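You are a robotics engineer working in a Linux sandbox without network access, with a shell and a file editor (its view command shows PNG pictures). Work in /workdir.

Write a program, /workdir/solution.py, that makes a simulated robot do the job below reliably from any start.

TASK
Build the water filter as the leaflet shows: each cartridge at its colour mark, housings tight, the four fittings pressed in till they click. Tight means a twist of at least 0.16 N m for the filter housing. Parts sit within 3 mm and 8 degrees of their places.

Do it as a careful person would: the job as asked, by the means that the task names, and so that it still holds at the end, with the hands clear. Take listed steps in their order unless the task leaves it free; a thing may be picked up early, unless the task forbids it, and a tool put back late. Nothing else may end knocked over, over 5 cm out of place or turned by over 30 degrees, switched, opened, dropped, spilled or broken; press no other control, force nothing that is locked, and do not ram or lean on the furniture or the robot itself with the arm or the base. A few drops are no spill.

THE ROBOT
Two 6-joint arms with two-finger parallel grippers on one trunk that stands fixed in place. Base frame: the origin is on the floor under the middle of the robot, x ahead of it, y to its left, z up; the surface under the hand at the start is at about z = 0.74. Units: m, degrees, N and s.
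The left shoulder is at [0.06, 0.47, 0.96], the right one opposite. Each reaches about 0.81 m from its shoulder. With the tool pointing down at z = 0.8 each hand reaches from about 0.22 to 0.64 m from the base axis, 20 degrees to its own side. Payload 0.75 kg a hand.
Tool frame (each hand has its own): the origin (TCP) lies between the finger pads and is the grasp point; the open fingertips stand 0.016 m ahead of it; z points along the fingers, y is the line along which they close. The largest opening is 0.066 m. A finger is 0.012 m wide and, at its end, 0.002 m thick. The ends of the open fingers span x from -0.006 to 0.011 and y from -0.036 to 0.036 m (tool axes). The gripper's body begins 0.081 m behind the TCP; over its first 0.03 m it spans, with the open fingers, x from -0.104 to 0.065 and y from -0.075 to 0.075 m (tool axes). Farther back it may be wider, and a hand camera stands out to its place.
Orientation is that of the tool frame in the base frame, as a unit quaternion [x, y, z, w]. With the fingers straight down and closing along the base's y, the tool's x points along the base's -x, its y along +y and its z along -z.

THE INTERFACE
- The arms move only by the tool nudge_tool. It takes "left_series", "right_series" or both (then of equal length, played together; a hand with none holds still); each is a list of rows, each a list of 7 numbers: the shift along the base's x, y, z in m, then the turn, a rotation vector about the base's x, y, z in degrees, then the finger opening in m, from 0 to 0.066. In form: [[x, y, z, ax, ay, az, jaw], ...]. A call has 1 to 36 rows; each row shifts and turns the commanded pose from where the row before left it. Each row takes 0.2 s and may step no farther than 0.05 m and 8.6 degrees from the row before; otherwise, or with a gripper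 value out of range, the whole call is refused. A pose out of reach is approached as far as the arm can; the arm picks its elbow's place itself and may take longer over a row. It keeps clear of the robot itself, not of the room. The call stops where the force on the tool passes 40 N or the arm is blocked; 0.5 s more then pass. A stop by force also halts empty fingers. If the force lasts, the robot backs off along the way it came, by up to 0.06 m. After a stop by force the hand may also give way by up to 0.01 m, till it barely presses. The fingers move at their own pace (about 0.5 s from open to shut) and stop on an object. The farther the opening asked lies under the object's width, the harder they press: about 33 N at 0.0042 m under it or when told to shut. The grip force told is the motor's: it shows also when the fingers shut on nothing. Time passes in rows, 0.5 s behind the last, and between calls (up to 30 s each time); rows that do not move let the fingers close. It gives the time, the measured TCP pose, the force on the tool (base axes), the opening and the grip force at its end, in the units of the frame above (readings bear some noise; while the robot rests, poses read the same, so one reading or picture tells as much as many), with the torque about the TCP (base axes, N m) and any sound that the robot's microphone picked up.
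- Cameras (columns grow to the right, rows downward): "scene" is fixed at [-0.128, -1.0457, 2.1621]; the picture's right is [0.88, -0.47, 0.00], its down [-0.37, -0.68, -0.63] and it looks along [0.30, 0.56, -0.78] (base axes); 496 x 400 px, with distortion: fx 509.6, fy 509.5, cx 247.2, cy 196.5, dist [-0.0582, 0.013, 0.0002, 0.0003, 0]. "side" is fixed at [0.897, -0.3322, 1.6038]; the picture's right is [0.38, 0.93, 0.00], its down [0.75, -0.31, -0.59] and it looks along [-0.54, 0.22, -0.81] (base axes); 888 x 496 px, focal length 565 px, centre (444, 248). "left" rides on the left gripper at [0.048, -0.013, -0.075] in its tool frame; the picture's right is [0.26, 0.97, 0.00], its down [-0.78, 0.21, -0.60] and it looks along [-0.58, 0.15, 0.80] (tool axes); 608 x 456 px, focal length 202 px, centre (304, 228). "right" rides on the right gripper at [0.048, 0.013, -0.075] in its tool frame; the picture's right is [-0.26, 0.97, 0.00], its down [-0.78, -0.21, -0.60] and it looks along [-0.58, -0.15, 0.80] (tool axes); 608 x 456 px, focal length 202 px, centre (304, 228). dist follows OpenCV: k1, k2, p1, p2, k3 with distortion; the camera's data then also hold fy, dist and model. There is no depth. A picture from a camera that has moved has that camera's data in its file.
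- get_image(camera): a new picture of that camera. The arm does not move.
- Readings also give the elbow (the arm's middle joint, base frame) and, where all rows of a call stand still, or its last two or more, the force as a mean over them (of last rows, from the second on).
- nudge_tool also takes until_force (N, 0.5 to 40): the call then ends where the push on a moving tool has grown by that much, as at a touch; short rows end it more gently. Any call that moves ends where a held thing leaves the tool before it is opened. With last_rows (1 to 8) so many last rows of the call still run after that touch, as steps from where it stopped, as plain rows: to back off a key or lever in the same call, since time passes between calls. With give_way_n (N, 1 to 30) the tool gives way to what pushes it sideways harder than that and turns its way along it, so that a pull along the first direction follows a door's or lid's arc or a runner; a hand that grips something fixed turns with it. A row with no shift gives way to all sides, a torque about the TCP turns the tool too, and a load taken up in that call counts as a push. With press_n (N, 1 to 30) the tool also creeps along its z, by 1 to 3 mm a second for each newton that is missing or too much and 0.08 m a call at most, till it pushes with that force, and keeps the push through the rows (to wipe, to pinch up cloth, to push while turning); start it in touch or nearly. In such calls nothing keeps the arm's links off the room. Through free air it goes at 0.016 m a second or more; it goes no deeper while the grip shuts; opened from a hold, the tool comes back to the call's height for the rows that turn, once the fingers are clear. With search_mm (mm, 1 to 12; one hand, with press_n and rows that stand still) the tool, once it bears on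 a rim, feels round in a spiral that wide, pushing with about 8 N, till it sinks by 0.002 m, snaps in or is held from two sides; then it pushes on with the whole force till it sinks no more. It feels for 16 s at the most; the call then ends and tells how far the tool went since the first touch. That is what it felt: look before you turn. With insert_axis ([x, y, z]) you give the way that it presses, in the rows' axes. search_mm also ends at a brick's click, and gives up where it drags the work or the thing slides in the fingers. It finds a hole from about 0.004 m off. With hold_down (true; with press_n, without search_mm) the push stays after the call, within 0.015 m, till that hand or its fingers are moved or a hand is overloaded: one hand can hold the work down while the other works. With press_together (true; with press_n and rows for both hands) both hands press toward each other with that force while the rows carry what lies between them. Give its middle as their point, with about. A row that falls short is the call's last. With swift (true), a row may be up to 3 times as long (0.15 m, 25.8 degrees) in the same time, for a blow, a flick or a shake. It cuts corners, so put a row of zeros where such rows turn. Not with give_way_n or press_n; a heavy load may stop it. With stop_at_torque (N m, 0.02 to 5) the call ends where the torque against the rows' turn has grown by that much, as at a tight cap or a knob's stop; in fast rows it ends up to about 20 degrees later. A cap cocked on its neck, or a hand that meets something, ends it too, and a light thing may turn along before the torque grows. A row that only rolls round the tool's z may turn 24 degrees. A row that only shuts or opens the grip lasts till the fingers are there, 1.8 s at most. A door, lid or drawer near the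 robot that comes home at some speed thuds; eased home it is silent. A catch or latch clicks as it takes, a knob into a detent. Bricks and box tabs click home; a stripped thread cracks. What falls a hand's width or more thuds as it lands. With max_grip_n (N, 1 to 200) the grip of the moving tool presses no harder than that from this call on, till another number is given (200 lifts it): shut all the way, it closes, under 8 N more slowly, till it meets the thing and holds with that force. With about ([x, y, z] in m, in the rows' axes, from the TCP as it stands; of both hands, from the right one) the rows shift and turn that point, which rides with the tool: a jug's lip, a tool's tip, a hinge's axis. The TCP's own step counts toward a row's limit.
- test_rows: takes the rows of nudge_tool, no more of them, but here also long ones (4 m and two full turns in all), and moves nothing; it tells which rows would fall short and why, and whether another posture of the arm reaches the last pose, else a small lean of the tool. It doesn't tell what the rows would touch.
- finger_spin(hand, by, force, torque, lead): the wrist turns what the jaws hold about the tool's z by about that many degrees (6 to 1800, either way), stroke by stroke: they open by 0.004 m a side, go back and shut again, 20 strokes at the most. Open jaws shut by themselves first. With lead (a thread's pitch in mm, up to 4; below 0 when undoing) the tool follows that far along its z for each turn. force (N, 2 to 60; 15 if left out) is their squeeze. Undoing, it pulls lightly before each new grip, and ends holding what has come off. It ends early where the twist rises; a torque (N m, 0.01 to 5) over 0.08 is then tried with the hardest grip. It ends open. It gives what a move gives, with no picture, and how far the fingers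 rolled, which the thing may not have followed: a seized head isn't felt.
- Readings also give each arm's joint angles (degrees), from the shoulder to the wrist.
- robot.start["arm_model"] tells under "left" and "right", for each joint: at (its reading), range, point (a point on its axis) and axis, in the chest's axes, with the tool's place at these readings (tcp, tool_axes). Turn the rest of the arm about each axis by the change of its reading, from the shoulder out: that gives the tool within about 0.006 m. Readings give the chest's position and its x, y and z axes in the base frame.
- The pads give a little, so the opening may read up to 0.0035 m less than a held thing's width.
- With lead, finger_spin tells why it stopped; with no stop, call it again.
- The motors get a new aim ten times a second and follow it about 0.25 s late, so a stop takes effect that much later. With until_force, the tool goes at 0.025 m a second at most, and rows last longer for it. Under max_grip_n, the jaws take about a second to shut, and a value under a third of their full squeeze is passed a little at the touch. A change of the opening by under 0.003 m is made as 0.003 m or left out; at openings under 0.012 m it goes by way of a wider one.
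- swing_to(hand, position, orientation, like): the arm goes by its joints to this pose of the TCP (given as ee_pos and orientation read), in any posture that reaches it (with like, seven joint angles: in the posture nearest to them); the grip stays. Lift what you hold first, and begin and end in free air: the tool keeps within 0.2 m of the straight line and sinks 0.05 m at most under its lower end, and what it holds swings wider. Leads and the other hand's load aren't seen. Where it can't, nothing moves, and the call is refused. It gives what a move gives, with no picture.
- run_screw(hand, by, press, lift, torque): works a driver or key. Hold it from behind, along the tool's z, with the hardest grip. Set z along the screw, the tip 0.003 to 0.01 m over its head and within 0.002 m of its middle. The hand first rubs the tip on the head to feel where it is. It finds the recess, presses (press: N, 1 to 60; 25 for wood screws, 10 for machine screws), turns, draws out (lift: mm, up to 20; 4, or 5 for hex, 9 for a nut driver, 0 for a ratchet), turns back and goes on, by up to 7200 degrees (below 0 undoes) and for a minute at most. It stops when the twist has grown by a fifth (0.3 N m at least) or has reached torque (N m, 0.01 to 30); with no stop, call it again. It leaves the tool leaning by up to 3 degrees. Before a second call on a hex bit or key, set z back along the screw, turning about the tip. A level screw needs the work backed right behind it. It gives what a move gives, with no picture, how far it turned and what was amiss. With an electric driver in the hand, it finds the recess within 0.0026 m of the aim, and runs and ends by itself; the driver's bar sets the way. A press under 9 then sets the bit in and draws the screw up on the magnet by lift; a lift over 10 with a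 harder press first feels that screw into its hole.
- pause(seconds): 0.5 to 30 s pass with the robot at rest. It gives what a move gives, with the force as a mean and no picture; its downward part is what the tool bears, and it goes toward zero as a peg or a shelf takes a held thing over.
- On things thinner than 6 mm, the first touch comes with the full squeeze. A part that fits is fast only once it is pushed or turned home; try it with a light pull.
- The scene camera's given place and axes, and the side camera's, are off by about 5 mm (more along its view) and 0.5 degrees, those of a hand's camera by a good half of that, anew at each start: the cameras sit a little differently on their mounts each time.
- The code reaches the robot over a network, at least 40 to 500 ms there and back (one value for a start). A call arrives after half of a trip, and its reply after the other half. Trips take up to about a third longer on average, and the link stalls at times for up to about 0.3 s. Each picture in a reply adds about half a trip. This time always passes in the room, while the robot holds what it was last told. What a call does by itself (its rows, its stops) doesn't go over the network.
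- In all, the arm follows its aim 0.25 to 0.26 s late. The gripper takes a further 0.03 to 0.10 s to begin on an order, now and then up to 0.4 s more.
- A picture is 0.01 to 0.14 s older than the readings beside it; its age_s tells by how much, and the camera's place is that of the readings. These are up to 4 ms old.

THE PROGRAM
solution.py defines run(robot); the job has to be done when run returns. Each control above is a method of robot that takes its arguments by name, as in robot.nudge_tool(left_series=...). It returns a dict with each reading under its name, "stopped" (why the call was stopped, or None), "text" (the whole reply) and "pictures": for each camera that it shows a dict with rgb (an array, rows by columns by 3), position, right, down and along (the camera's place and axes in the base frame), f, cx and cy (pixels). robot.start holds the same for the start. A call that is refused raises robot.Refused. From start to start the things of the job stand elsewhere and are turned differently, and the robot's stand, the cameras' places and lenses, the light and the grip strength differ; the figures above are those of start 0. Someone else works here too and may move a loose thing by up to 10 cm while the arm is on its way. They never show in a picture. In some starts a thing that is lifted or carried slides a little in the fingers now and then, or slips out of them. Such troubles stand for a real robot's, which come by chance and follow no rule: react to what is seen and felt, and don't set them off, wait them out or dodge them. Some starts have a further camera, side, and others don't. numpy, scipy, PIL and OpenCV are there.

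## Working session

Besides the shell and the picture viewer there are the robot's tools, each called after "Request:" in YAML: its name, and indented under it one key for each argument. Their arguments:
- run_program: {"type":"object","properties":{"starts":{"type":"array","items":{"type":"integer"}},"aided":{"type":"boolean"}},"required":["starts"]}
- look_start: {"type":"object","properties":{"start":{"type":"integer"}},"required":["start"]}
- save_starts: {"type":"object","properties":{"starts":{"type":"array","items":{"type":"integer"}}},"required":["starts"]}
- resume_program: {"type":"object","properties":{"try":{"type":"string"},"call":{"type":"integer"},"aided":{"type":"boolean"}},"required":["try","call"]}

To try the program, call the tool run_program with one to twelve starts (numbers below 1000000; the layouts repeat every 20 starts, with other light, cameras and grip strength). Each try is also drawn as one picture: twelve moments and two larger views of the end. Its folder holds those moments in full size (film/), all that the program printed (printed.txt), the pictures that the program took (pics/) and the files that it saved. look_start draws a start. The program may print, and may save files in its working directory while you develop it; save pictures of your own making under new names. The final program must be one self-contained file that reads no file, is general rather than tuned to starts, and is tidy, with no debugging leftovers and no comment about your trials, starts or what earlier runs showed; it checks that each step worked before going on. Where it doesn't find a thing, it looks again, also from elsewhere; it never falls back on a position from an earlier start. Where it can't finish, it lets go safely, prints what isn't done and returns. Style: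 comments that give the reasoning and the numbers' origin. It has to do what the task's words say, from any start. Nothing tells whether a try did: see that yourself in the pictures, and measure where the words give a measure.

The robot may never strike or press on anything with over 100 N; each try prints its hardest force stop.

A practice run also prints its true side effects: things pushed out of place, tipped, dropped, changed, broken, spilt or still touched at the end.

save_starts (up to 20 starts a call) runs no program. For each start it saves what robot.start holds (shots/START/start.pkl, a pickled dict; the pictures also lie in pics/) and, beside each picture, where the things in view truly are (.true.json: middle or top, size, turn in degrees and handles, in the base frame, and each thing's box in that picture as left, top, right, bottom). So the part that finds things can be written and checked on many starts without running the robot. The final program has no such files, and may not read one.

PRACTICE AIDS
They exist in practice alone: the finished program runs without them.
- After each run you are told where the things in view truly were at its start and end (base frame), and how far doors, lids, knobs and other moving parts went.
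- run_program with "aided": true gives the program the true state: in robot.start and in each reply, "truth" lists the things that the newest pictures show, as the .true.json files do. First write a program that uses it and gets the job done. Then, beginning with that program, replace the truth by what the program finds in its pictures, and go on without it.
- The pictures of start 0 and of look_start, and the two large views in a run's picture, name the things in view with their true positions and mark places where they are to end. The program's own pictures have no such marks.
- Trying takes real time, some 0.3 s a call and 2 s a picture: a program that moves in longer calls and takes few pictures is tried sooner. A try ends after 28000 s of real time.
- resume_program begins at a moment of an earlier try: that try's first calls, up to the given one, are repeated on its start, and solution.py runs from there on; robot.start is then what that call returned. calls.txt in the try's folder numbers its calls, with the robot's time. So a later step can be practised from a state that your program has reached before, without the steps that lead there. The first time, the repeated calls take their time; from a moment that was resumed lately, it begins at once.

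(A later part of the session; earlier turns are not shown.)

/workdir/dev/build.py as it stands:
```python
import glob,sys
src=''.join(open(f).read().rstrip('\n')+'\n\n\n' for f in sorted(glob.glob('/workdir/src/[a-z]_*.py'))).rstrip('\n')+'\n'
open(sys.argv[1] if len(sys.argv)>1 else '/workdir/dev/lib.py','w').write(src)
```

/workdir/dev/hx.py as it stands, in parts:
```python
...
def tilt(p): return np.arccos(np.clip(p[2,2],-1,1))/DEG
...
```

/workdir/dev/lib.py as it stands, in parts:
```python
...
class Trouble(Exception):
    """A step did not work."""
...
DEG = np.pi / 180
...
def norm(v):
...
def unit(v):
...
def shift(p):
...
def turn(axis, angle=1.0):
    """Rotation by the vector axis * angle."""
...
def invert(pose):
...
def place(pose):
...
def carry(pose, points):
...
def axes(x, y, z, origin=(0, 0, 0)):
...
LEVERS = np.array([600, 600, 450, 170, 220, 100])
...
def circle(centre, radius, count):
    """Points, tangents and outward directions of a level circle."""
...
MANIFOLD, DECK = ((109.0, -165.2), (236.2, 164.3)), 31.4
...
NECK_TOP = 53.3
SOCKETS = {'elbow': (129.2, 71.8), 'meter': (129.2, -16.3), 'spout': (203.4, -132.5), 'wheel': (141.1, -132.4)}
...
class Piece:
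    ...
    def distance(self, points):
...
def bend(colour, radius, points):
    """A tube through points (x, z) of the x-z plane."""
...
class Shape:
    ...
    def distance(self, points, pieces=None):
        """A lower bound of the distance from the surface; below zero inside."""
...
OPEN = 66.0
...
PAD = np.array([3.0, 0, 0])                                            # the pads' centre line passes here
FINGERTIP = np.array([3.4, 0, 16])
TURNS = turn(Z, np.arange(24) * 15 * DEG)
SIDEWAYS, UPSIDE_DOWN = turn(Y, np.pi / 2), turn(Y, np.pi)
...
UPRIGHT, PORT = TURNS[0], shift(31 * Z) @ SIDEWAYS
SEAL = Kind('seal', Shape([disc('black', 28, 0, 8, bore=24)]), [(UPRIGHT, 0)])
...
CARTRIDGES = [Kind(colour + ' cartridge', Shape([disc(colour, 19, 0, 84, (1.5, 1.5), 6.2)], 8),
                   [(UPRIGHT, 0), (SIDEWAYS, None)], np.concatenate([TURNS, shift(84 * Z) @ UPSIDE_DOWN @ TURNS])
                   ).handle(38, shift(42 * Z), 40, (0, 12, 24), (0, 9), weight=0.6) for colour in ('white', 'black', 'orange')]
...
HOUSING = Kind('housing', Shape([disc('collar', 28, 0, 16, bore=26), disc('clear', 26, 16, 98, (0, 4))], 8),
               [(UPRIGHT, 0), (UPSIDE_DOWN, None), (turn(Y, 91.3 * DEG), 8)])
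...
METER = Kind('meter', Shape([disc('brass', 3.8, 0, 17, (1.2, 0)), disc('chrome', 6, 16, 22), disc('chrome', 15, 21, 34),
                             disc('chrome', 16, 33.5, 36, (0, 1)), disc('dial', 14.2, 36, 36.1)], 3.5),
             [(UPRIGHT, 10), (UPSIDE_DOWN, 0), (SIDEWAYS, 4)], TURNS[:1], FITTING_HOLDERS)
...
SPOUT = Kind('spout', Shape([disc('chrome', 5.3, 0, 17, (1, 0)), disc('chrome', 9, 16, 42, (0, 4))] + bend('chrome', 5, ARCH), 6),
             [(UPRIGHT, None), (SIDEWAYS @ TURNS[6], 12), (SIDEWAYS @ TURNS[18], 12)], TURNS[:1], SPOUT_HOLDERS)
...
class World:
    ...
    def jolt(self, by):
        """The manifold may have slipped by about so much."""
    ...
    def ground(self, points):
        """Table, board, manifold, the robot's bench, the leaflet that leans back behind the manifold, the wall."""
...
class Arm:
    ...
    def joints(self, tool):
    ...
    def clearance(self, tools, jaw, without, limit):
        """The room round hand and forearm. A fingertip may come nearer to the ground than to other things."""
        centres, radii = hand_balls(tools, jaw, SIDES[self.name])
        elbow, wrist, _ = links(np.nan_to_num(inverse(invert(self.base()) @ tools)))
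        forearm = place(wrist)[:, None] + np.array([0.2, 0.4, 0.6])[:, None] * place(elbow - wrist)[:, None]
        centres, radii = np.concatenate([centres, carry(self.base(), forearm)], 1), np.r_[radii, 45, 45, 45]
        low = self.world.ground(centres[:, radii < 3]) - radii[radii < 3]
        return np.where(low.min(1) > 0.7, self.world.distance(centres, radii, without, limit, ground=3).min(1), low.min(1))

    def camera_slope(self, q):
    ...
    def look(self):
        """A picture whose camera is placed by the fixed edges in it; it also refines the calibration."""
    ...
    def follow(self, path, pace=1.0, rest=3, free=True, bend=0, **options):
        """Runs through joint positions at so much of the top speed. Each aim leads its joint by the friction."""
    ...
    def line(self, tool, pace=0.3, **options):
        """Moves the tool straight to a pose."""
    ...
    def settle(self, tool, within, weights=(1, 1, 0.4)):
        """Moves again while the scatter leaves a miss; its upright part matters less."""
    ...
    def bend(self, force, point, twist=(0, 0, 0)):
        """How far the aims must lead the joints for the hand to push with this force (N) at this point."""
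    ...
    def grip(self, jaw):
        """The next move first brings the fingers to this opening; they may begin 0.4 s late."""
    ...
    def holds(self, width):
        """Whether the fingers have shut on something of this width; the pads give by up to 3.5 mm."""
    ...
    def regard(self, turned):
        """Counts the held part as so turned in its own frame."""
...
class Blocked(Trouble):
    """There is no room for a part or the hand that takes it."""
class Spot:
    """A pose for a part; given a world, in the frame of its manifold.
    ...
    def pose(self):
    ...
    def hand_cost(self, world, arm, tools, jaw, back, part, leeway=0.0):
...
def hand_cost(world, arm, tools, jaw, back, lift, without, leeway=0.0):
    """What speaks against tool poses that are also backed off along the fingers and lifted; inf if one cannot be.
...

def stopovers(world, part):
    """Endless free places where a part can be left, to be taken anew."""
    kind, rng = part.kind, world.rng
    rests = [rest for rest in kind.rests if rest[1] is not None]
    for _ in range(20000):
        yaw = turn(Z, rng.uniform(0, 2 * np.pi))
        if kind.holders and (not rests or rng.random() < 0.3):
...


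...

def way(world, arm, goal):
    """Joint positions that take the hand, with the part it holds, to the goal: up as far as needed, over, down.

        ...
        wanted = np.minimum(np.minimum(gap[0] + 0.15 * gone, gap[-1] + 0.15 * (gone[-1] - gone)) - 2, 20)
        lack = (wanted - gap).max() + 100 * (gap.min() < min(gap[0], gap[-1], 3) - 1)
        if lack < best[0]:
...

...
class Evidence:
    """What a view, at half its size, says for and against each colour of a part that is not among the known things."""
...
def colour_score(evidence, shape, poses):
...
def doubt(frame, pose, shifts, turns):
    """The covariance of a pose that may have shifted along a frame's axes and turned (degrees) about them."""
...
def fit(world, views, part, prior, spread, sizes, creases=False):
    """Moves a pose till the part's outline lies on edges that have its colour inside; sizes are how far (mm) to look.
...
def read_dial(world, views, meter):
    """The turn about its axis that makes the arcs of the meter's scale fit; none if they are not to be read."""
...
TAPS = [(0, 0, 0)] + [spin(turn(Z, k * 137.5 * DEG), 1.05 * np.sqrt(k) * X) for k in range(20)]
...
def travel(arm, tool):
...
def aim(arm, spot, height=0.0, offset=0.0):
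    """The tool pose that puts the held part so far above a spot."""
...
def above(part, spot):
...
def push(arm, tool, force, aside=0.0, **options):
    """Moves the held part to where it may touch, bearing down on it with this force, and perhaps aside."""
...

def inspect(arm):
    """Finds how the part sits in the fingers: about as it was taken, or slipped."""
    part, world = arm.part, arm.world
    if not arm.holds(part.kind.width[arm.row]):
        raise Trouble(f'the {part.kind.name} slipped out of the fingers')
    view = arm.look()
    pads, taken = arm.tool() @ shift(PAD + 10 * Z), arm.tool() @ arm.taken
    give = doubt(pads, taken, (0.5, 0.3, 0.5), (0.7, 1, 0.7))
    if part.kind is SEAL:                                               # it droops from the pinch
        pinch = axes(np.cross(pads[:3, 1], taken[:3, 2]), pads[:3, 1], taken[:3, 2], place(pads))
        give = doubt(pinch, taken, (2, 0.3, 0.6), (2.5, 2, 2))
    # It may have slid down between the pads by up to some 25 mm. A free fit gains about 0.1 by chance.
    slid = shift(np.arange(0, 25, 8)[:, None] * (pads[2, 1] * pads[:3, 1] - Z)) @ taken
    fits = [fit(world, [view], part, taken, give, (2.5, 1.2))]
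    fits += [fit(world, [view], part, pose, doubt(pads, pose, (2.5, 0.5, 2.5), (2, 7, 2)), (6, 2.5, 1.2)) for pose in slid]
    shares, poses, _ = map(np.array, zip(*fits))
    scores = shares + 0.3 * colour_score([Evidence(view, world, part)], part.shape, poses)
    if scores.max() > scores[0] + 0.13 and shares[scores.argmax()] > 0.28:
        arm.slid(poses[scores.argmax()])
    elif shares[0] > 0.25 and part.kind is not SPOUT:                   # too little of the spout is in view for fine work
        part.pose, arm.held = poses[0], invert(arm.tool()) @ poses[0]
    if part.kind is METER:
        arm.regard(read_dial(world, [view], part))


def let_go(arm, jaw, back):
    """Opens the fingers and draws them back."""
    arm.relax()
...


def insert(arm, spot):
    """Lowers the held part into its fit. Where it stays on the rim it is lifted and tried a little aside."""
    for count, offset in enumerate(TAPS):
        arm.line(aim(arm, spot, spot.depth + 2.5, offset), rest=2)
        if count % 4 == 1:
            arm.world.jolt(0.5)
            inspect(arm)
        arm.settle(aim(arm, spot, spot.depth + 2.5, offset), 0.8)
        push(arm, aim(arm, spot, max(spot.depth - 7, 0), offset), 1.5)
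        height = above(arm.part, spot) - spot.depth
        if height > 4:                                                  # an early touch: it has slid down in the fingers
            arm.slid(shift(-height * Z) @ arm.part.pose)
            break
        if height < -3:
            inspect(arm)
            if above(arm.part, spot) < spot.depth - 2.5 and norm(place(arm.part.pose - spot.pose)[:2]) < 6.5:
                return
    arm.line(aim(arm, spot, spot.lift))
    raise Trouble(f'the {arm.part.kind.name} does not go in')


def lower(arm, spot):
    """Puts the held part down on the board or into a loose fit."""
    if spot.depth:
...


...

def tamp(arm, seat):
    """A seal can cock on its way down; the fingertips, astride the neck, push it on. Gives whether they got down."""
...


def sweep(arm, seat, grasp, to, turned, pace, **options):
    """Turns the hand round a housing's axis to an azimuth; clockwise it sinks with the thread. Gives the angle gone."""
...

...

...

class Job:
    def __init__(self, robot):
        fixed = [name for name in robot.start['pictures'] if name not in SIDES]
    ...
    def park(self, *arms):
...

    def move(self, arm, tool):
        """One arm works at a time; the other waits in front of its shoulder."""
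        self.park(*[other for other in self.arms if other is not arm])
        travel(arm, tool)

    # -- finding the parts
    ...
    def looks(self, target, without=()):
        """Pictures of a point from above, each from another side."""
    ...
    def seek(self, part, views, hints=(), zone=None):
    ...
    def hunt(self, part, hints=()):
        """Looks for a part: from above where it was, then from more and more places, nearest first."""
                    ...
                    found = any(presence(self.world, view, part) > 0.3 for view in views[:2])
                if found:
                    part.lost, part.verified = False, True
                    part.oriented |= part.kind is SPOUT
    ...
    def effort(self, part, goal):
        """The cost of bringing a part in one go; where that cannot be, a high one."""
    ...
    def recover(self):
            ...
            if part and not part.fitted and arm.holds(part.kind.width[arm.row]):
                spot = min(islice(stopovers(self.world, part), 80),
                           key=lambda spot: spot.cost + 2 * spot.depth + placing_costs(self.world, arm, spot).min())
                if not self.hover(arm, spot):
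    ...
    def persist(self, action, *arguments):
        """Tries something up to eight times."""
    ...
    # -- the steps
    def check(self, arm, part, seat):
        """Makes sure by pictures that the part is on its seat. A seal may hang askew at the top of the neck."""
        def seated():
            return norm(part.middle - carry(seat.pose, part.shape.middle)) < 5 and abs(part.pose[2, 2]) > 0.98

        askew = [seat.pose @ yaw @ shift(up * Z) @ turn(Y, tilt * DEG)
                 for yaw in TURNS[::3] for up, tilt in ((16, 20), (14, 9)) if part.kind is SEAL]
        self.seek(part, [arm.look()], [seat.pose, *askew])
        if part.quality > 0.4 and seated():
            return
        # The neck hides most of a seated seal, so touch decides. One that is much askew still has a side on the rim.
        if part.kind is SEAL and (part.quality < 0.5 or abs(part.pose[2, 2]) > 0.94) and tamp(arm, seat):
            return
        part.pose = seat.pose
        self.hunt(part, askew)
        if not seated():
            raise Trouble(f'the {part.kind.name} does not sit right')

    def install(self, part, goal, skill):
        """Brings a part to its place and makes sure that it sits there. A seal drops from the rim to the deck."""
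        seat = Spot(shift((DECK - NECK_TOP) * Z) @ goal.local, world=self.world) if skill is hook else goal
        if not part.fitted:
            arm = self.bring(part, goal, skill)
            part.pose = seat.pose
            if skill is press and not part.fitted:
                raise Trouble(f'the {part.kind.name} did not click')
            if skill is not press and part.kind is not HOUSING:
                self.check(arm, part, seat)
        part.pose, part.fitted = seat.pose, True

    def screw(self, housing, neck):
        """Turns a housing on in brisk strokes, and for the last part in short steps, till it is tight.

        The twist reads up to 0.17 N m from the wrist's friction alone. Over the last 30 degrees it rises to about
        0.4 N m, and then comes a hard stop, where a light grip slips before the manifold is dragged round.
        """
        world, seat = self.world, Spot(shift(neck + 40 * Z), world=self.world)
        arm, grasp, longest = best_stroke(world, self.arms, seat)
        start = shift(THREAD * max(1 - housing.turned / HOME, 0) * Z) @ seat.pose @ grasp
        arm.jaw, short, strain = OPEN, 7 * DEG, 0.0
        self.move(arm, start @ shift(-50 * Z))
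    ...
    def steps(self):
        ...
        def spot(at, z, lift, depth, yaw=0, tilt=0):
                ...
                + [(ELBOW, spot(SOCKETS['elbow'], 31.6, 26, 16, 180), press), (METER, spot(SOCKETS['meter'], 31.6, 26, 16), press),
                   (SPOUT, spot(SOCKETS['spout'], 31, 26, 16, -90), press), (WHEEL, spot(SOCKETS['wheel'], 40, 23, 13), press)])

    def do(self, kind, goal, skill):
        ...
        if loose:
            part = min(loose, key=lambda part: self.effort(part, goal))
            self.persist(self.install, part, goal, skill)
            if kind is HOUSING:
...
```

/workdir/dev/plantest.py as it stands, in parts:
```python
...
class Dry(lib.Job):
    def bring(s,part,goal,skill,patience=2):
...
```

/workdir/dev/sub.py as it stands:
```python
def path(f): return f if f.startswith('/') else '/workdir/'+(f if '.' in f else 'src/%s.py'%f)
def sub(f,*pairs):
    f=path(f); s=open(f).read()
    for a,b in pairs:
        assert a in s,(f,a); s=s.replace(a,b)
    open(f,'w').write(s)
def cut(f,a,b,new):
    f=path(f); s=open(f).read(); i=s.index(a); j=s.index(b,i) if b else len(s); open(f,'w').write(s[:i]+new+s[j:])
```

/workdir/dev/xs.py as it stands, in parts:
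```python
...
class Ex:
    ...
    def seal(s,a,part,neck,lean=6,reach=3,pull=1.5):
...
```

```bash
cd /workdir/dev && cat > t.py <<'E'
from sub import *
sub('e_arm',('''        low = self.world.ground(centres[:, radii < 3]) - radii[radii < 3]
        return np.where(low.min(1) > 0.7, self.world.distance(centres, radii, without, limit, ground=3).min(1), low.min(1))
''','''        low = (self.world.ground(centres[:, radii < 3]) - radii[radii < 3]).min(1)
        return np.minimum(self.world.distance(centres, radii, without, limit, ground=3).min(1), np.where(low > 0.7, limit, low))
'''))
sub('f_plan',('100 * (gap.min() < min(gap[0], gap[-1], 3) - 1)','100 * (gap.min() < min(gap[0], max(gap[-1], -2), 3) - 1)'),
('''def stopovers(world, part):
    """Endless free places where a part can be left, to be taken anew."""
    kind, rng = part.kind, world.rng
    rests = [rest for rest in kind.rests if rest[1] is not None]
''','''def stopovers(world, part, rests=()):
    """Endless free places where a part can be left, to be taken anew."""
    kind, rng = part.kind, world.rng
    rests = [rest for rest in chain(kind.rests, rests) if rest[1] is not None]
'''),
('''def way(world, arm, goal):''','''def best_nudge(world, arms, seal, seat):
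    """The arm and the tool poses with which shut fingertips wipe the high side of a hanging seal outwards and down.

    Their long side had best lie across its wall. They end just outside the neck, 3 mm below its rim.
    """
    rims = carry(seal.pose, np.vstack([circle(z * Z, 26.5, 72)[0] for z in (0, 8)]))
    high = rims[rims[:, 2].argmax()]
    out = unit((high - place(seat.pose)) * [1, 1, 0])
    way_down, share = place(seat.pose) * [1, 1, 0] + 28 * out + (NECK_TOP - 3) * Z - high, np.linspace(0, 1, 6)[:, None]
    path = high + np.vstack([8 * Z, way_down * np.where(Z, share, np.sin(share * np.pi / 2))])
    hands = (TURNS[:, None, None] @ turn(Y, np.pi - np.arange(0, 46, 15) * DEG)[:, None] @ TURNS[::2]).reshape(-1, 4, 4)
    hands = hands @ shift(5 * hands[:, 2, :1] * X - FINGERTIP)            # a leaning tip touches with its lower corner
    costs = np.array([hand_cost(world, arm, shift(path[-1] + 7 * Z) @ hands, 0, 0, 30, [seal])
                      + np.abs(arm.joints(shift(high) @ hands) - arm.q) @ LEVERS / 1000 for arm in arms])
    costs = np.nan_to_num(costs + 6 * (1 - np.abs(hands[:, :3, 0] @ out)), nan=np.inf, posinf=np.inf)
    if np.isinf(costs.min()):
        raise Blocked('no room to push the seal down')
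    k, best = np.unravel_index(costs.argmin(), costs.shape)
    return arms[k], shift(path) @ hands[best]


def way(world, arm, goal):'''))
sub('d_parts',('[(UPRIGHT, 0), (SIDEWAYS, None)], np.concatenate','[(UPRIGHT, 0), (SIDEWAYS, 20)], np.concatenate'))
cut('h_skills','def inspect(arm):','def let_go','''def inspect(arm):
    """Finds how the part sits in the fingers: about as it was taken, as it was last seen, or slipped."""
    part, world = arm.part, arm.world
    if not arm.holds(part.kind.width[arm.row]):
        raise Trouble(f'the {part.kind.name} slipped out of the fingers')
    view = arm.look()
    if part.kind is SPOUT:                                              # too little of it is in view; touch has to tell
        return
    pads, taken = arm.tool() @ shift(PAD + 10 * Z), arm.tool() @ arm.taken
    give = doubt(pads, taken, (0.5, 0.3, 0.5), (0.7, 1, 0.7))
    if part.kind is SEAL:                                               # it droops from the pinch
        pinch = axes(np.cross(pads[:3, 1], taken[:3, 2]), pads[:3, 1], taken[:3, 2], place(pads))
        give = doubt(pinch, taken, (2, 0.3, 0.6), (2.5, 2, 2))
    # It may have slid down between the pads by up to some 25 mm. A freer fit has to beat what it gains by chance.
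    slid = shift(np.arange(0, 25, 8)[:, None] * (pads[2, 1] * pads[:3, 1] - Z)) @ taken
    fits = [fit(world, [view], part, pose, give, (2.5, 1.2)) for pose in (taken, part.pose)]
    fits += [fit(world, [view], part, pose, doubt(pads, pose, (2.5, 0.5, 2.5), (2, 7, 2)), (6, 2.5, 1.2)) for pose in slid]
    shares, poses, _ = map(np.array, zip(*fits))
    chance = np.r_[0, 0.15, [0.38] * len(slid)]
    best = np.argmax(shares * (1 - chance) + 0.3 * colour_score([Evidence(view, world, part)], part.shape, poses))
    if shares[best] > 0.26:
        part.pose, arm.held = poses[best], invert(arm.tool()) @ poses[best]
    if part.kind is METER:
        arm.regard(read_dial(world, [view], part))


''')
cut('h_skills','def insert(arm, spot):','def lower','''def insert(arm, spot):
    """Lowers the held part into its fit. Where it stays on the rim it is lifted and tried a little aside."""
    for count, offset in enumerate(TAPS):
        arm.line(aim(arm, spot, spot.depth + 2.5, offset), rest=2)
        if above(arm.part, spot) < spot.depth + 8:
            if count % 4 == 1:
                arm.world.jolt(0.5)
                inspect(arm)
            arm.settle(aim(arm, spot, spot.depth + 2.5, offset), 0.8)
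            push(arm, aim(arm, spot, max(spot.depth - 7, 0), offset), 1.5)
        height = above(arm.part, spot) - spot.depth
        if height > 4:                                                  # an early touch: it has slid down in the fingers
            arm.slid(shift(-height * Z) @ arm.part.pose)
            break
        if height < -3:
            inspect(arm)
            if above(arm.part, spot) < spot.depth - 2.5 and norm(place(arm.part.pose - spot.pose)[:2]) < 6.5:
                return
    arm.line(aim(arm, spot, spot.lift))
    raise Trouble(f'the {arm.part.kind.name} does not go in')


''')
cut('h_skills','def tamp(arm, seat):','def sweep','''def nudge(arm, tools):
    """Wipes along tool poses with the shut fingertips."""
    arm.jaw = 0.0
    travel(arm, shift(15 * Z) @ tools[0])
    arm.line(tools[0], rest=2)
    arm.settle(tools[0], 1)
    arm.world.jolt(0.5)
    arm.follow(arm.joints(tools[1:]), 0.1, rest=2, free=False, bend=arm.bend(-1.5 * Z, place(tools[-1])))
    arm.line(shift(40 * Z) @ arm.tool(), rest=2)
    arm.jaw = OPEN


def tamp(arm, hand, seat):
    """The fingertips of a hand that is turned so go down astride the neck. Gives whether they got near the deck."""
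    tool = shift(place(seat.pose) + 12 * Z - carry(hand, FINGERTIP)) @ hand
    arm.grip(50)
    travel(arm, shift(26 * Z) @ tool)
    arm.settle(shift(26 * Z) @ tool, 1)
    arm.world.jolt(0.5)
    arm.line(tool, 0.15, rest=2, free=False, bend=arm.bend(-3 * Z, place(seat.pose)))
    down = place(arm.tool() - tool)[2] < 2.5
    arm.line(shift(45 * Z) @ tool, rest=2)
    return down


''')
cut('i_job','    def check(self, arm, part, seat):','    def screw','''    def check(self, arm, part, seat):
        """Makes sure by pictures that the part is on its seat."""
        self.seek(part, [arm.look()], [seat.pose])
        if part.quality < 0.4 or not seated(part, seat):
            part.pose = seat.pose
            self.hunt(part)
            if not seated(part, seat):
                raise Trouble(f'the {part.kind.name} does not sit right')

    def bed(self, arm, seal, seat):
        """Sees a seal down to the deck. It may cock on the way, or hang on the rim with up to 37 degrees of tilt."""
        askew = [seat.pose @ yaw @ shift(18 * Z) @ turn(Y, tilt * DEG) @ shift(-below * Z)
                 for yaw in TURNS[::3] for tilt, below in ((10, 4), (20, 2), (33, 1))]
        hand, view = arm.tool(), arm.look()
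        for _ in range(8):
            self.seek(seal, [view], [seat.pose, *askew])
            if seal.quality > 0.4 and seated(seal, seat):
                return
            if seal.quality > 0.45 and carry(seal.pose, SEAL.shape.feet)[:, 2].max() > NECK_TOP + 1:
                pusher, tools = best_nudge(self.world, self.arms, seal, seat)
                self.clear(pusher)
                nudge(pusher, tools)
            else:                                                       # the neck hides most of it, so touch decides
                seal.pose = seat.pose
                self.clear(arm)
                if tamp(arm, hand, seat):
                    return
            view = next(self.looks(place(seat.pose), [seal]))
        self.hunt(seal, askew)
        if not seated(seal, seat):
            raise Trouble('the seal does not sit right')

    def install(self, part, goal, skill):
        """Brings a part to its place and makes sure that it sits there. A seal drops from the rim to the deck."""
        seat = Spot(shift((DECK - NECK_TOP) * Z) @ goal.local, world=self.world) if skill is hook else goal
        if not part.fitted:
            arm = self.bring(part, goal, skill)
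            part.pose = seat.pose
            if skill is press and not part.fitted:
                raise Trouble(f'the {part.kind.name} did not click')
            if skill is hook:
                self.bed(arm, part, seat)
            elif skill is lower and part.kind is not HOUSING:
                self.check(arm, part, seat)
        part.pose, part.fitted = seat.pose, True

''')
sub('i_job',('''    def move(self, arm, tool):
        """One arm works at a time; the other waits in front of its shoulder."""
        self.park(*[other for other in self.arms if other is not arm])
        travel(arm, tool)
''','''    def clear(self, arm):
        """One arm works at a time; the other waits in front of its shoulder."""
        self.park(*[other for other in self.arms if other is not arm])

    def move(self, arm, tool):
        self.clear(arm)
        travel(arm, tool)
'''),
('''class Job:
''','''def seated(part, seat):
    return norm(part.middle - carry(seat.pose, part.shape.middle)) < 5 and abs(part.pose[2, 2]) > 0.98


class Job:
'''),
('''                if found:
                    part.lost''','''                twins = [other for other in self.world.parts if other.kind is part.kind and other is not part and not other.lost]
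                if found and all(norm(twin.middle - part.middle) > 12 for twin in twins):
                    part.lost'''),
('''                spot = min(islice(stopovers(self.world, part), 80),
''','''                spot = min(islice(stopovers(self.world, part, [(shift(-place(part.pose)) @ part.pose, 40)]), 120),
'''),
('''key=lambda part: self.effort(part, goal))
            self.persist(self.install''','''key=lambda part: self.effort(part, goal) + 100 * part.lost)
            self.persist(self.install'''),
("spot(SOCKETS['spout'], 31, 26, 16, -90)","spot(SOCKETS['spout'], 31, 38, 16, -90)"))
E
python3 t.py && cd .. && python3 dev/build.py && cat dev/plantest.py
```

```text
"""plantest.py K[:seed] ... : plans the whole job on the true layout K (with a seed: parts shifted at random)."""
from hx import *
RUNS=['013_start%d'%k for k in range(10)]+['026_start%d'%k for k in range(10,20)]
def layout(k):
    run=RUNS[k]; P,ts=pickle.load(open(f'/workdir/runs/{run}/true.pkl','rb')); W=World(ts)
    D=pickle.load(open(f'/workdir/runs/{run}/det.pkl','rb'))
    W.parts=[Part(ALL[n],p) for n,p in P if n!='spout']+[Part(ALL[n],p) for n,p in D if n=='spout']
    f=f'/workdir/runs/{run}/leaf.pkl'
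    if not os.path.exists(f):
        import dettest; pickle.dump(dettest.prep(run)[0].leaflet,open(f,'wb'))
    W.leaflet=pickle.load(open(f,'rb'))
    for p in W.parts: p.quality=1; p.oriented=True
    n,(W0,A,_)=pickle.load(open(f'/workdir/runs/{run}/ck_cal.pkl','rb'))
    job=Dry.__new__(Dry); job.world=W; job.arms=list(A.values()); job.marks=CARTRIDGES; job.out=[]
    for a in job.arms: a.world=W; a.part=None; a.q=PARK
    return job
class Dry(lib.Job):
    def bring(s,part,goal,skill,patience=2):
        for _ in range(4):
            try: cost,arm,row,spots=route(s.world,s.arms,part,goal); break
            except Blocked:
                if not patience: raise
                s.out.append('<'); s.make_room(part,goal,patience-1); s.out.append('>')
        s.out.append('%s:%s(%.0f)'%(part.kind.name[:3],arm.name[0].upper()+''.join('s' if t.world else 'h' if t.depth else ' %d'%round(tilt(t.pose)) for t in (spots[:-1] if patience==2 else spots)),cost))
        part.pose=goal.pose
def test(k,seed=None):
    job=layout(k); W=job.world; t0=time.time(); out=job.out
    if seed: W.rng=np.random.default_rng(seed)
    for kind,goal,skill in job.steps():
        part=min((p for p in W.parts if p.kind is kind and not p.fitted),key=lambda p:job.effort(p,goal))
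        try: job.bring(part,goal,skill)
        except Trouble as e: out.append('%s:FAIL(%s %s t%.0f)'%(kind.name[:3],str(e)[:7],part.middle.round().astype(int).tolist(),tilt(part.pose)))
        part.pose=goal.pose if kind is not SEAL else shift(-20.3*Z)@goal.pose; part.fitted=True
        if kind is HOUSING:
            try: a,g,angle=best_stroke(W,job.arms,Spot(shift(-9*Z)@part.pose)); out[-1]+='/%s%.0f@%.0f'%(a.name[0],angle/DEG,180-tilt(g))
            except Trouble: out[-1]+='/FAIL'
            part.pose=shift(-9*Z)@part.pose
    print(k,'%.0fs'%(time.time()-t0),' '.join(o for o in out if not re.fullmatch(r'...:.\(\d\)',o)),flush=True)
if __name__=='__main__':
    for k in sys.argv[1:]: test(*map(int,k.split(':')))
```

```bash
cd /workdir; ls; wc -l src/*.py; cat dev/hx.py
```

```text
bak
dev
pics
runs
shots
solution.py
src
start0
   150 src/a_base.py
   207 src/b_view.py
   145 src/c_shapes.py
   227 src/d_parts.py
   286 src/e_arm.py
   230 src/f_plan.py
   296 src/g_sight.py
   153 src/h_skills.py
   431 src/i_job.py
  2125 total
"""Practice harness: logs what the job does against the truth, and keeps checkpoints."""
import os,io,traceback
os.environ['OMP_NUM_THREADS']=os.environ['OPENBLAS_NUM_THREADS']='1'
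from devx import *
from truthworld import kind_of
cv2.setNumThreads(1)
ALL={k.name:k for k in CARTRIDGES+[SEAL,PLUG,HOUSING,ELBOW,METER,WHEEL,SPOUT]}
class S: R=None; ts=None; tag='x'; deep=0; verbose=False; fits=[]
def f1(v): return '['+' '.join('%.1f'%x for x in np.ravel(v))+']'
def tilt(p): return np.arccos(np.clip(p[2,2],-1,1))/DEG
def tell(part):
    """Truth minus belief."""
    if S.ts is None: return ''
    c=[o for o in truths(S.R,S.ts) if kind_of(o) is part.kind]
    if not c: return 'unseen'
    o=min(c,key=lambda o:norm(o['p']-part.middle)); extra={k:v for k,v in o.items() if k not in ('name','centre','size','yaw','tilt','foot_top_z','box','p')}
    return 'T-B%s t%s/%.0f%s%s'%(f1(o['p']+[.45,-.45,0]-part.middle),o['tilt'],tilt(part.pose),'' if part.kind.round and part.kind not in (METER,HOUSING) else ' y%d/%.0f'%(o['yaw'],np.arctan2(part.pose[1,0],part.pose[0,0])/DEG),extra or '')
def tip(a): c,r=hand_balls(a.tool(),a.width); return (c[:,2]-r)[r<5].min()-NECK_TOP
def L(*a): log('#%d t%.0f'%(S.R.n,S.R.t),*a)
def extra(r):
    known=('stops so far','time','stopped','text','truth','pictures','chest')
    ex={k:v for k,v in r.items() if not k.startswith(('left_','right_')+known) and 'joints allow' not in k}
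    return (' STOP '+r['stopped'] if r['stopped'] else '')+(' '+str(ex) if ex else '')
def hookup(owner,name,after=None,before=None):
    f=getattr(owner,name)
    def g(*a,**k):
        if before: before(*a,**k)
        t=time.process_time(); r=f(*a,**k); S.dt=time.process_time()-t
        if after: after(r,*a,**k)
        return r
    setattr(owner,name,g)
def onlook(v,a):
    v.tool=v.pose@invert(a.mount())
    pickle.dump((S.tag,v.pose,v.tool,(v.image*255+.5).astype(np.uint8),truths(S.R,S.ts) if S.ts is not None else [],v.fingers,[(p.kind.name,p.pose,p.fitted) for p in a.world.parts],a.part and a.world.parts.index(a.part),a.world.slip,a.world.leaflet,a.gain),open('v_%04d_%s.pkl'%(S.R.n,S.tag),'wb'))
    if v.share<.5: L('  LOW share %.2f'%v.share)
def onsend(r,a,*x,**k):
    if extra(a.reply) or S.verbose: L('  sent',a.name[0],k or '',extra(a.reply))
D6=np.repeat([1,DEG],3)
def install():
    hookup(lib.Arm,'look',onlook); hookup(lib.Arm,'send',onsend)
    hookup(lib,'inspect',lambda v,a:L('  inhand','%.2f/%.2f'%(S.fits[-5],max(S.fits[-4:])),'at',f1(place(a.part.pose)),'moved',f1(a.part.middle-S.mid),tell(a.part),'w%.1f'%a.width),lambda a:setattr(S,'mid',a.part.middle))
    hookup(lib,'push',lambda r,a,T,force,*x,**k:L('  push',force,'err',f1(difference(a.tool(),T)/D6),tell(a.part),'Fz%.1f'%a.reply[a.name+'_contact_force'][2],'tip %.1f'%tip(a) if a.part.kind is SEAL else ''))
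    hookup(lib.Arm,'hold',lambda r,a,p:L('  hold w%.1f'%a.width,'lean %.0f'%(180-tilt(a.tool())),tell(p)))
    hookup(lib,'let_go',lambda r,a,*x:L('  let go'))
    hookup(lib,'route',lambda r,w,arms,part,*x,**k:S.deep or L(' route',part.kind.name[:6],'%.1f'%r[0],r[1].name,'row',r[2],[(place(s.pose).round().astype(int).tolist(),round(tilt(s.pose))) for s in r[3][:-1]] or '','%.0fs'%S.dt if S.dt>2 else ''))
    hookup(lib,'best_stroke',lambda r,*x:L('  stroke',r[0].name,'lean %.0f'%(180-tilt(r[1])),'z %.0f'%r[1][2,3],'angle %.0f'%(r[2]/DEG)))
    hookup(lib,'sweep',lambda r,a,seat,g,to,turned,*x,**k:r>0 and L('  sweep %.0f+%.0f'%(turned/DEG,r/DEG),'Tz',a.twist,'F',f1(a.reply[a.name+'_contact_force']),'w%.1f'%a.width,tell(S.part),'slip',f1(a.world.slip/[1,1,DEG])))
    hookup(lib.Job,'confirm',lambda r,j,p,v:L('  confirm',r,'%.2f'%S.pres,'moved',f1(p.middle-S.mid),tell(p)),lambda j,p,v:setattr(S,'mid',p.middle))
    hookup(lib.Job,'hunt',lambda r,j,p,*x:L('  hunted',p.kind.name,'q%.2f'%p.quality,f1(p.middle),tell(p)))
    hookup(lib,'fit',lambda r,*a,**k:setattr(S,'fits',S.fits[-4:]+[r[0]])); hookup(lib,'presence',lambda r,*a:setattr(S,'pres',r))
    hookup(lib.Job,'gone',lambda r,j,p,v:r and L('  GONE',p.kind.name,tell(p)))
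    hookup(lib,'tamp',lambda r,a,s:L('  tamped',r,tell(S.part)),lambda a,s:L('  TAMP q%.2f'%S.part.quality,f1(difference(S.part.pose,s.pose)/D6),tell(S.part)))
    hookup(lib.Job,'check',lambda r,j,a,p,s:L('  check','q%.2f'%p.quality,f1(difference(p.pose,s.pose)/D6),tell(p),'slip',f1(j.world.slip/[1,1,DEG])))
    hookup(lib.Job,'survey',lambda r,j:L('stock',' '.join('%s%.2f'%(p.kind.name[:3],p.quality) for p in j.world.parts),[k.name[:3] for k in j.marks or []]))
    hookup(lib.Job,'install',None,lambda j,p,g,k:(setattr(S,'part',p),L('STEP',S.tag,f1(p.middle),'tilt %.0f'%tilt(p.pose),'wall %.0f'%(time.time()-T0))))
    hookup(lib.Job,'make_room',None,lambda j,p,*x:L(' make room for',p.kind.name))
    hookup(lib.Job,'recover',None,lambda j:L(' recover'))
    f=lib.Job.possible
    def possible(*a):
        S.deep+=1
        try: return f(*a)
        finally: S.deep-=1
    lib.Job.possible=possible
    def init(s,*a): Exception.__init__(s,*a); S.deep or S.R is None or L('TROUBLE',*a)
    lib.Trouble.__init__=init
T0=time.time()
class Late(BaseException): pass
def cap(seconds):
    def late(*a,**k):
        if time.time()-T0>seconds: raise Late()
    hookup(lib.Arm,'send',None,late)
def steps(job,chosen,after=None):
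    """Runs these steps; goes on after trouble if the hands are empty."""
    try:
        for n in chosen:
            step=job.steps()[n]; S.tag='%s%d'%(step[0].name[:3],n); t=S.R.t
            try: job.do(*step); L('DONE',S.tag,'in %.0f'%(S.R.t-t))
            except Exception as e:
                L('FAILED',S.tag,traceback.format_exc() if not isinstance(e,Trouble) else e)
                job.recover()
            checkpoint(job,str(n+1))
            if after: after(job,n)
        job.park(*job.arms)
    except Late: L('LATE')
    except Exception: L('ABORT',traceback.format_exc())
    L('END cpu %.0f wall %.0f'%(time.process_time(),time.time()-T0))
class P(pickle.Pickler):
    def persistent_id(s,o):
        if isinstance(o,Kind): return 'K'+o.name
        if isinstance(o,Shape): return next(('S'+n for n,k in ALL.items() if k.shape is o),None)
        if isinstance(o,Rec): return 'R'
class U(pickle.Unpickler):
    def find_class(s,m,n): return (S.R.Refused if S.R else KeyboardInterrupt) if 'Refused' in n else super().find_class(m,n)
    def persistent_load(s,i): return S.R if i=='R' else ALL[i[1:]] if i[0]=='K' else ALL[i[1:]].shape
def checkpoint(job,name):
    with open('ck_%s.pkl'%name,'wb') as f: pickle.dump((S.R.n,S.ts),f); P(f).dump(job)
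    L('CHECKPOINT',name)
def restore(robot,path):
    with open('/workdir/runs/'+path,'rb') as f:
        n,S.ts=pickle.load(f); S.R=robot and Rec(robot,n); return U(f).load()
def begin(robot):
    S.R=Rec(robot); S.ts=true_stand(robot.start) if 'truth' in robot.start else None; return S.R
START=int(re.findall(r'\d+',os.getcwd()+'0')[-1])//10
def shot(f):
    """A kept view with the world as it was believed: view, world, held part."""
    tag,pose,tool,rgb,T,fingers,parts,held,slip,leaflet,gain=pickle.load(open(f,'rb'))
    v=View(dict(rgb=rgb,f=202.5,cx=304,cy=228),pose); v.tool,v.things,v.rgb,v.fingers,v.tag=tool,T,rgb,fingers,tag
    global W0
    if W0 is None: W0=World(true_stand(recs(f.split('/')[-2])[0][2]) if T else np.eye(4))
    W=W0; W.parts=[]; W.slide(slip); W.leaflet=leaflet
    for n,p,fitted in parts: W.parts.append(Part(ALL[n],p)); W.parts[-1].fitted=fitted
    balance(v,W,gain); return v,W,None if held is None else W.parts[held]
W0=None
def vfile(run,n): return min(glob.glob('/workdir/runs/%s/v_*'%run),key=lambda f:abs(int(f.split('/v_')[1][:4])-n-.1))
def crop(v,p,r,size=320,parts=()):
    d=norm(p-v.eye); z=unit(p-v.eye); x=unit(np.cross(v.pose[:3,1],z)); y=np.cross(z,x); g=np.linspace(-r,r,size)
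    im=np.ascontiguousarray(cv2.remap(v.rgb,v.project(p+g[None,:,None]*x+g[:,None,None]*y).astype(np.float32),None,cv2.INTER_CUBIC)[...,::-1])
    for (shape,pose),c in zip(parts,((0,0,255),(0,255,0),(255,255,0))):
        Q=carry(pose,shape.outline(carry(invert(pose),v.eye))[0]); Q=Q[v.sees(Q)]
        for u in ((((Q-v.eye)*(d/dot(Q-v.eye,z))[...,None])@np.c_[x,y])/r+1)*(size-1)/2: cv2.circle(im,tuple(u.round().astype(int).tolist()),1,c,-1)
    return im
def sheet(ims,cols=4,out='/tmp/p.png'):
    ims=list(ims); cols=min(cols,len(ims)); ims+=[0*ims[0]]*(-len(ims)%cols); cv2.imwrite(out,np.vstack([np.hstack(ims[k:k+cols]) for k in range(0,len(ims),cols)]))
def whole(robot,seconds):
    """The real run(), logged."""
    install(); cap(seconds); S.count=0; S.tag='survey'
    def before(j,kind,*a): S.tag='%s%d'%(kind.name[:3],S.count); S.t0=S.R.t
    def after(r,j,*a):
        S.count+=1
        if S.count<=16 or S.R.t>S.t0: L('DONE',S.tag,'in %.0f'%(S.R.t-S.t0)); checkpoint(j,str(S.count))
    hookup(lib.Job,'do',after,before); hookup(lib.Job,'survey',lambda r,j:checkpoint(j,'0'))
    lib.print=lambda *a:(L('PRINT',*a),print(*a))
    try: lib.run(begin(robot))
    except Late: L('LATE')
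    except Exception: L('ABORT',traceback.format_exc())
    L('END cpu %.0f wall %.0f'%(time.process_time(),time.time()-T0))
```

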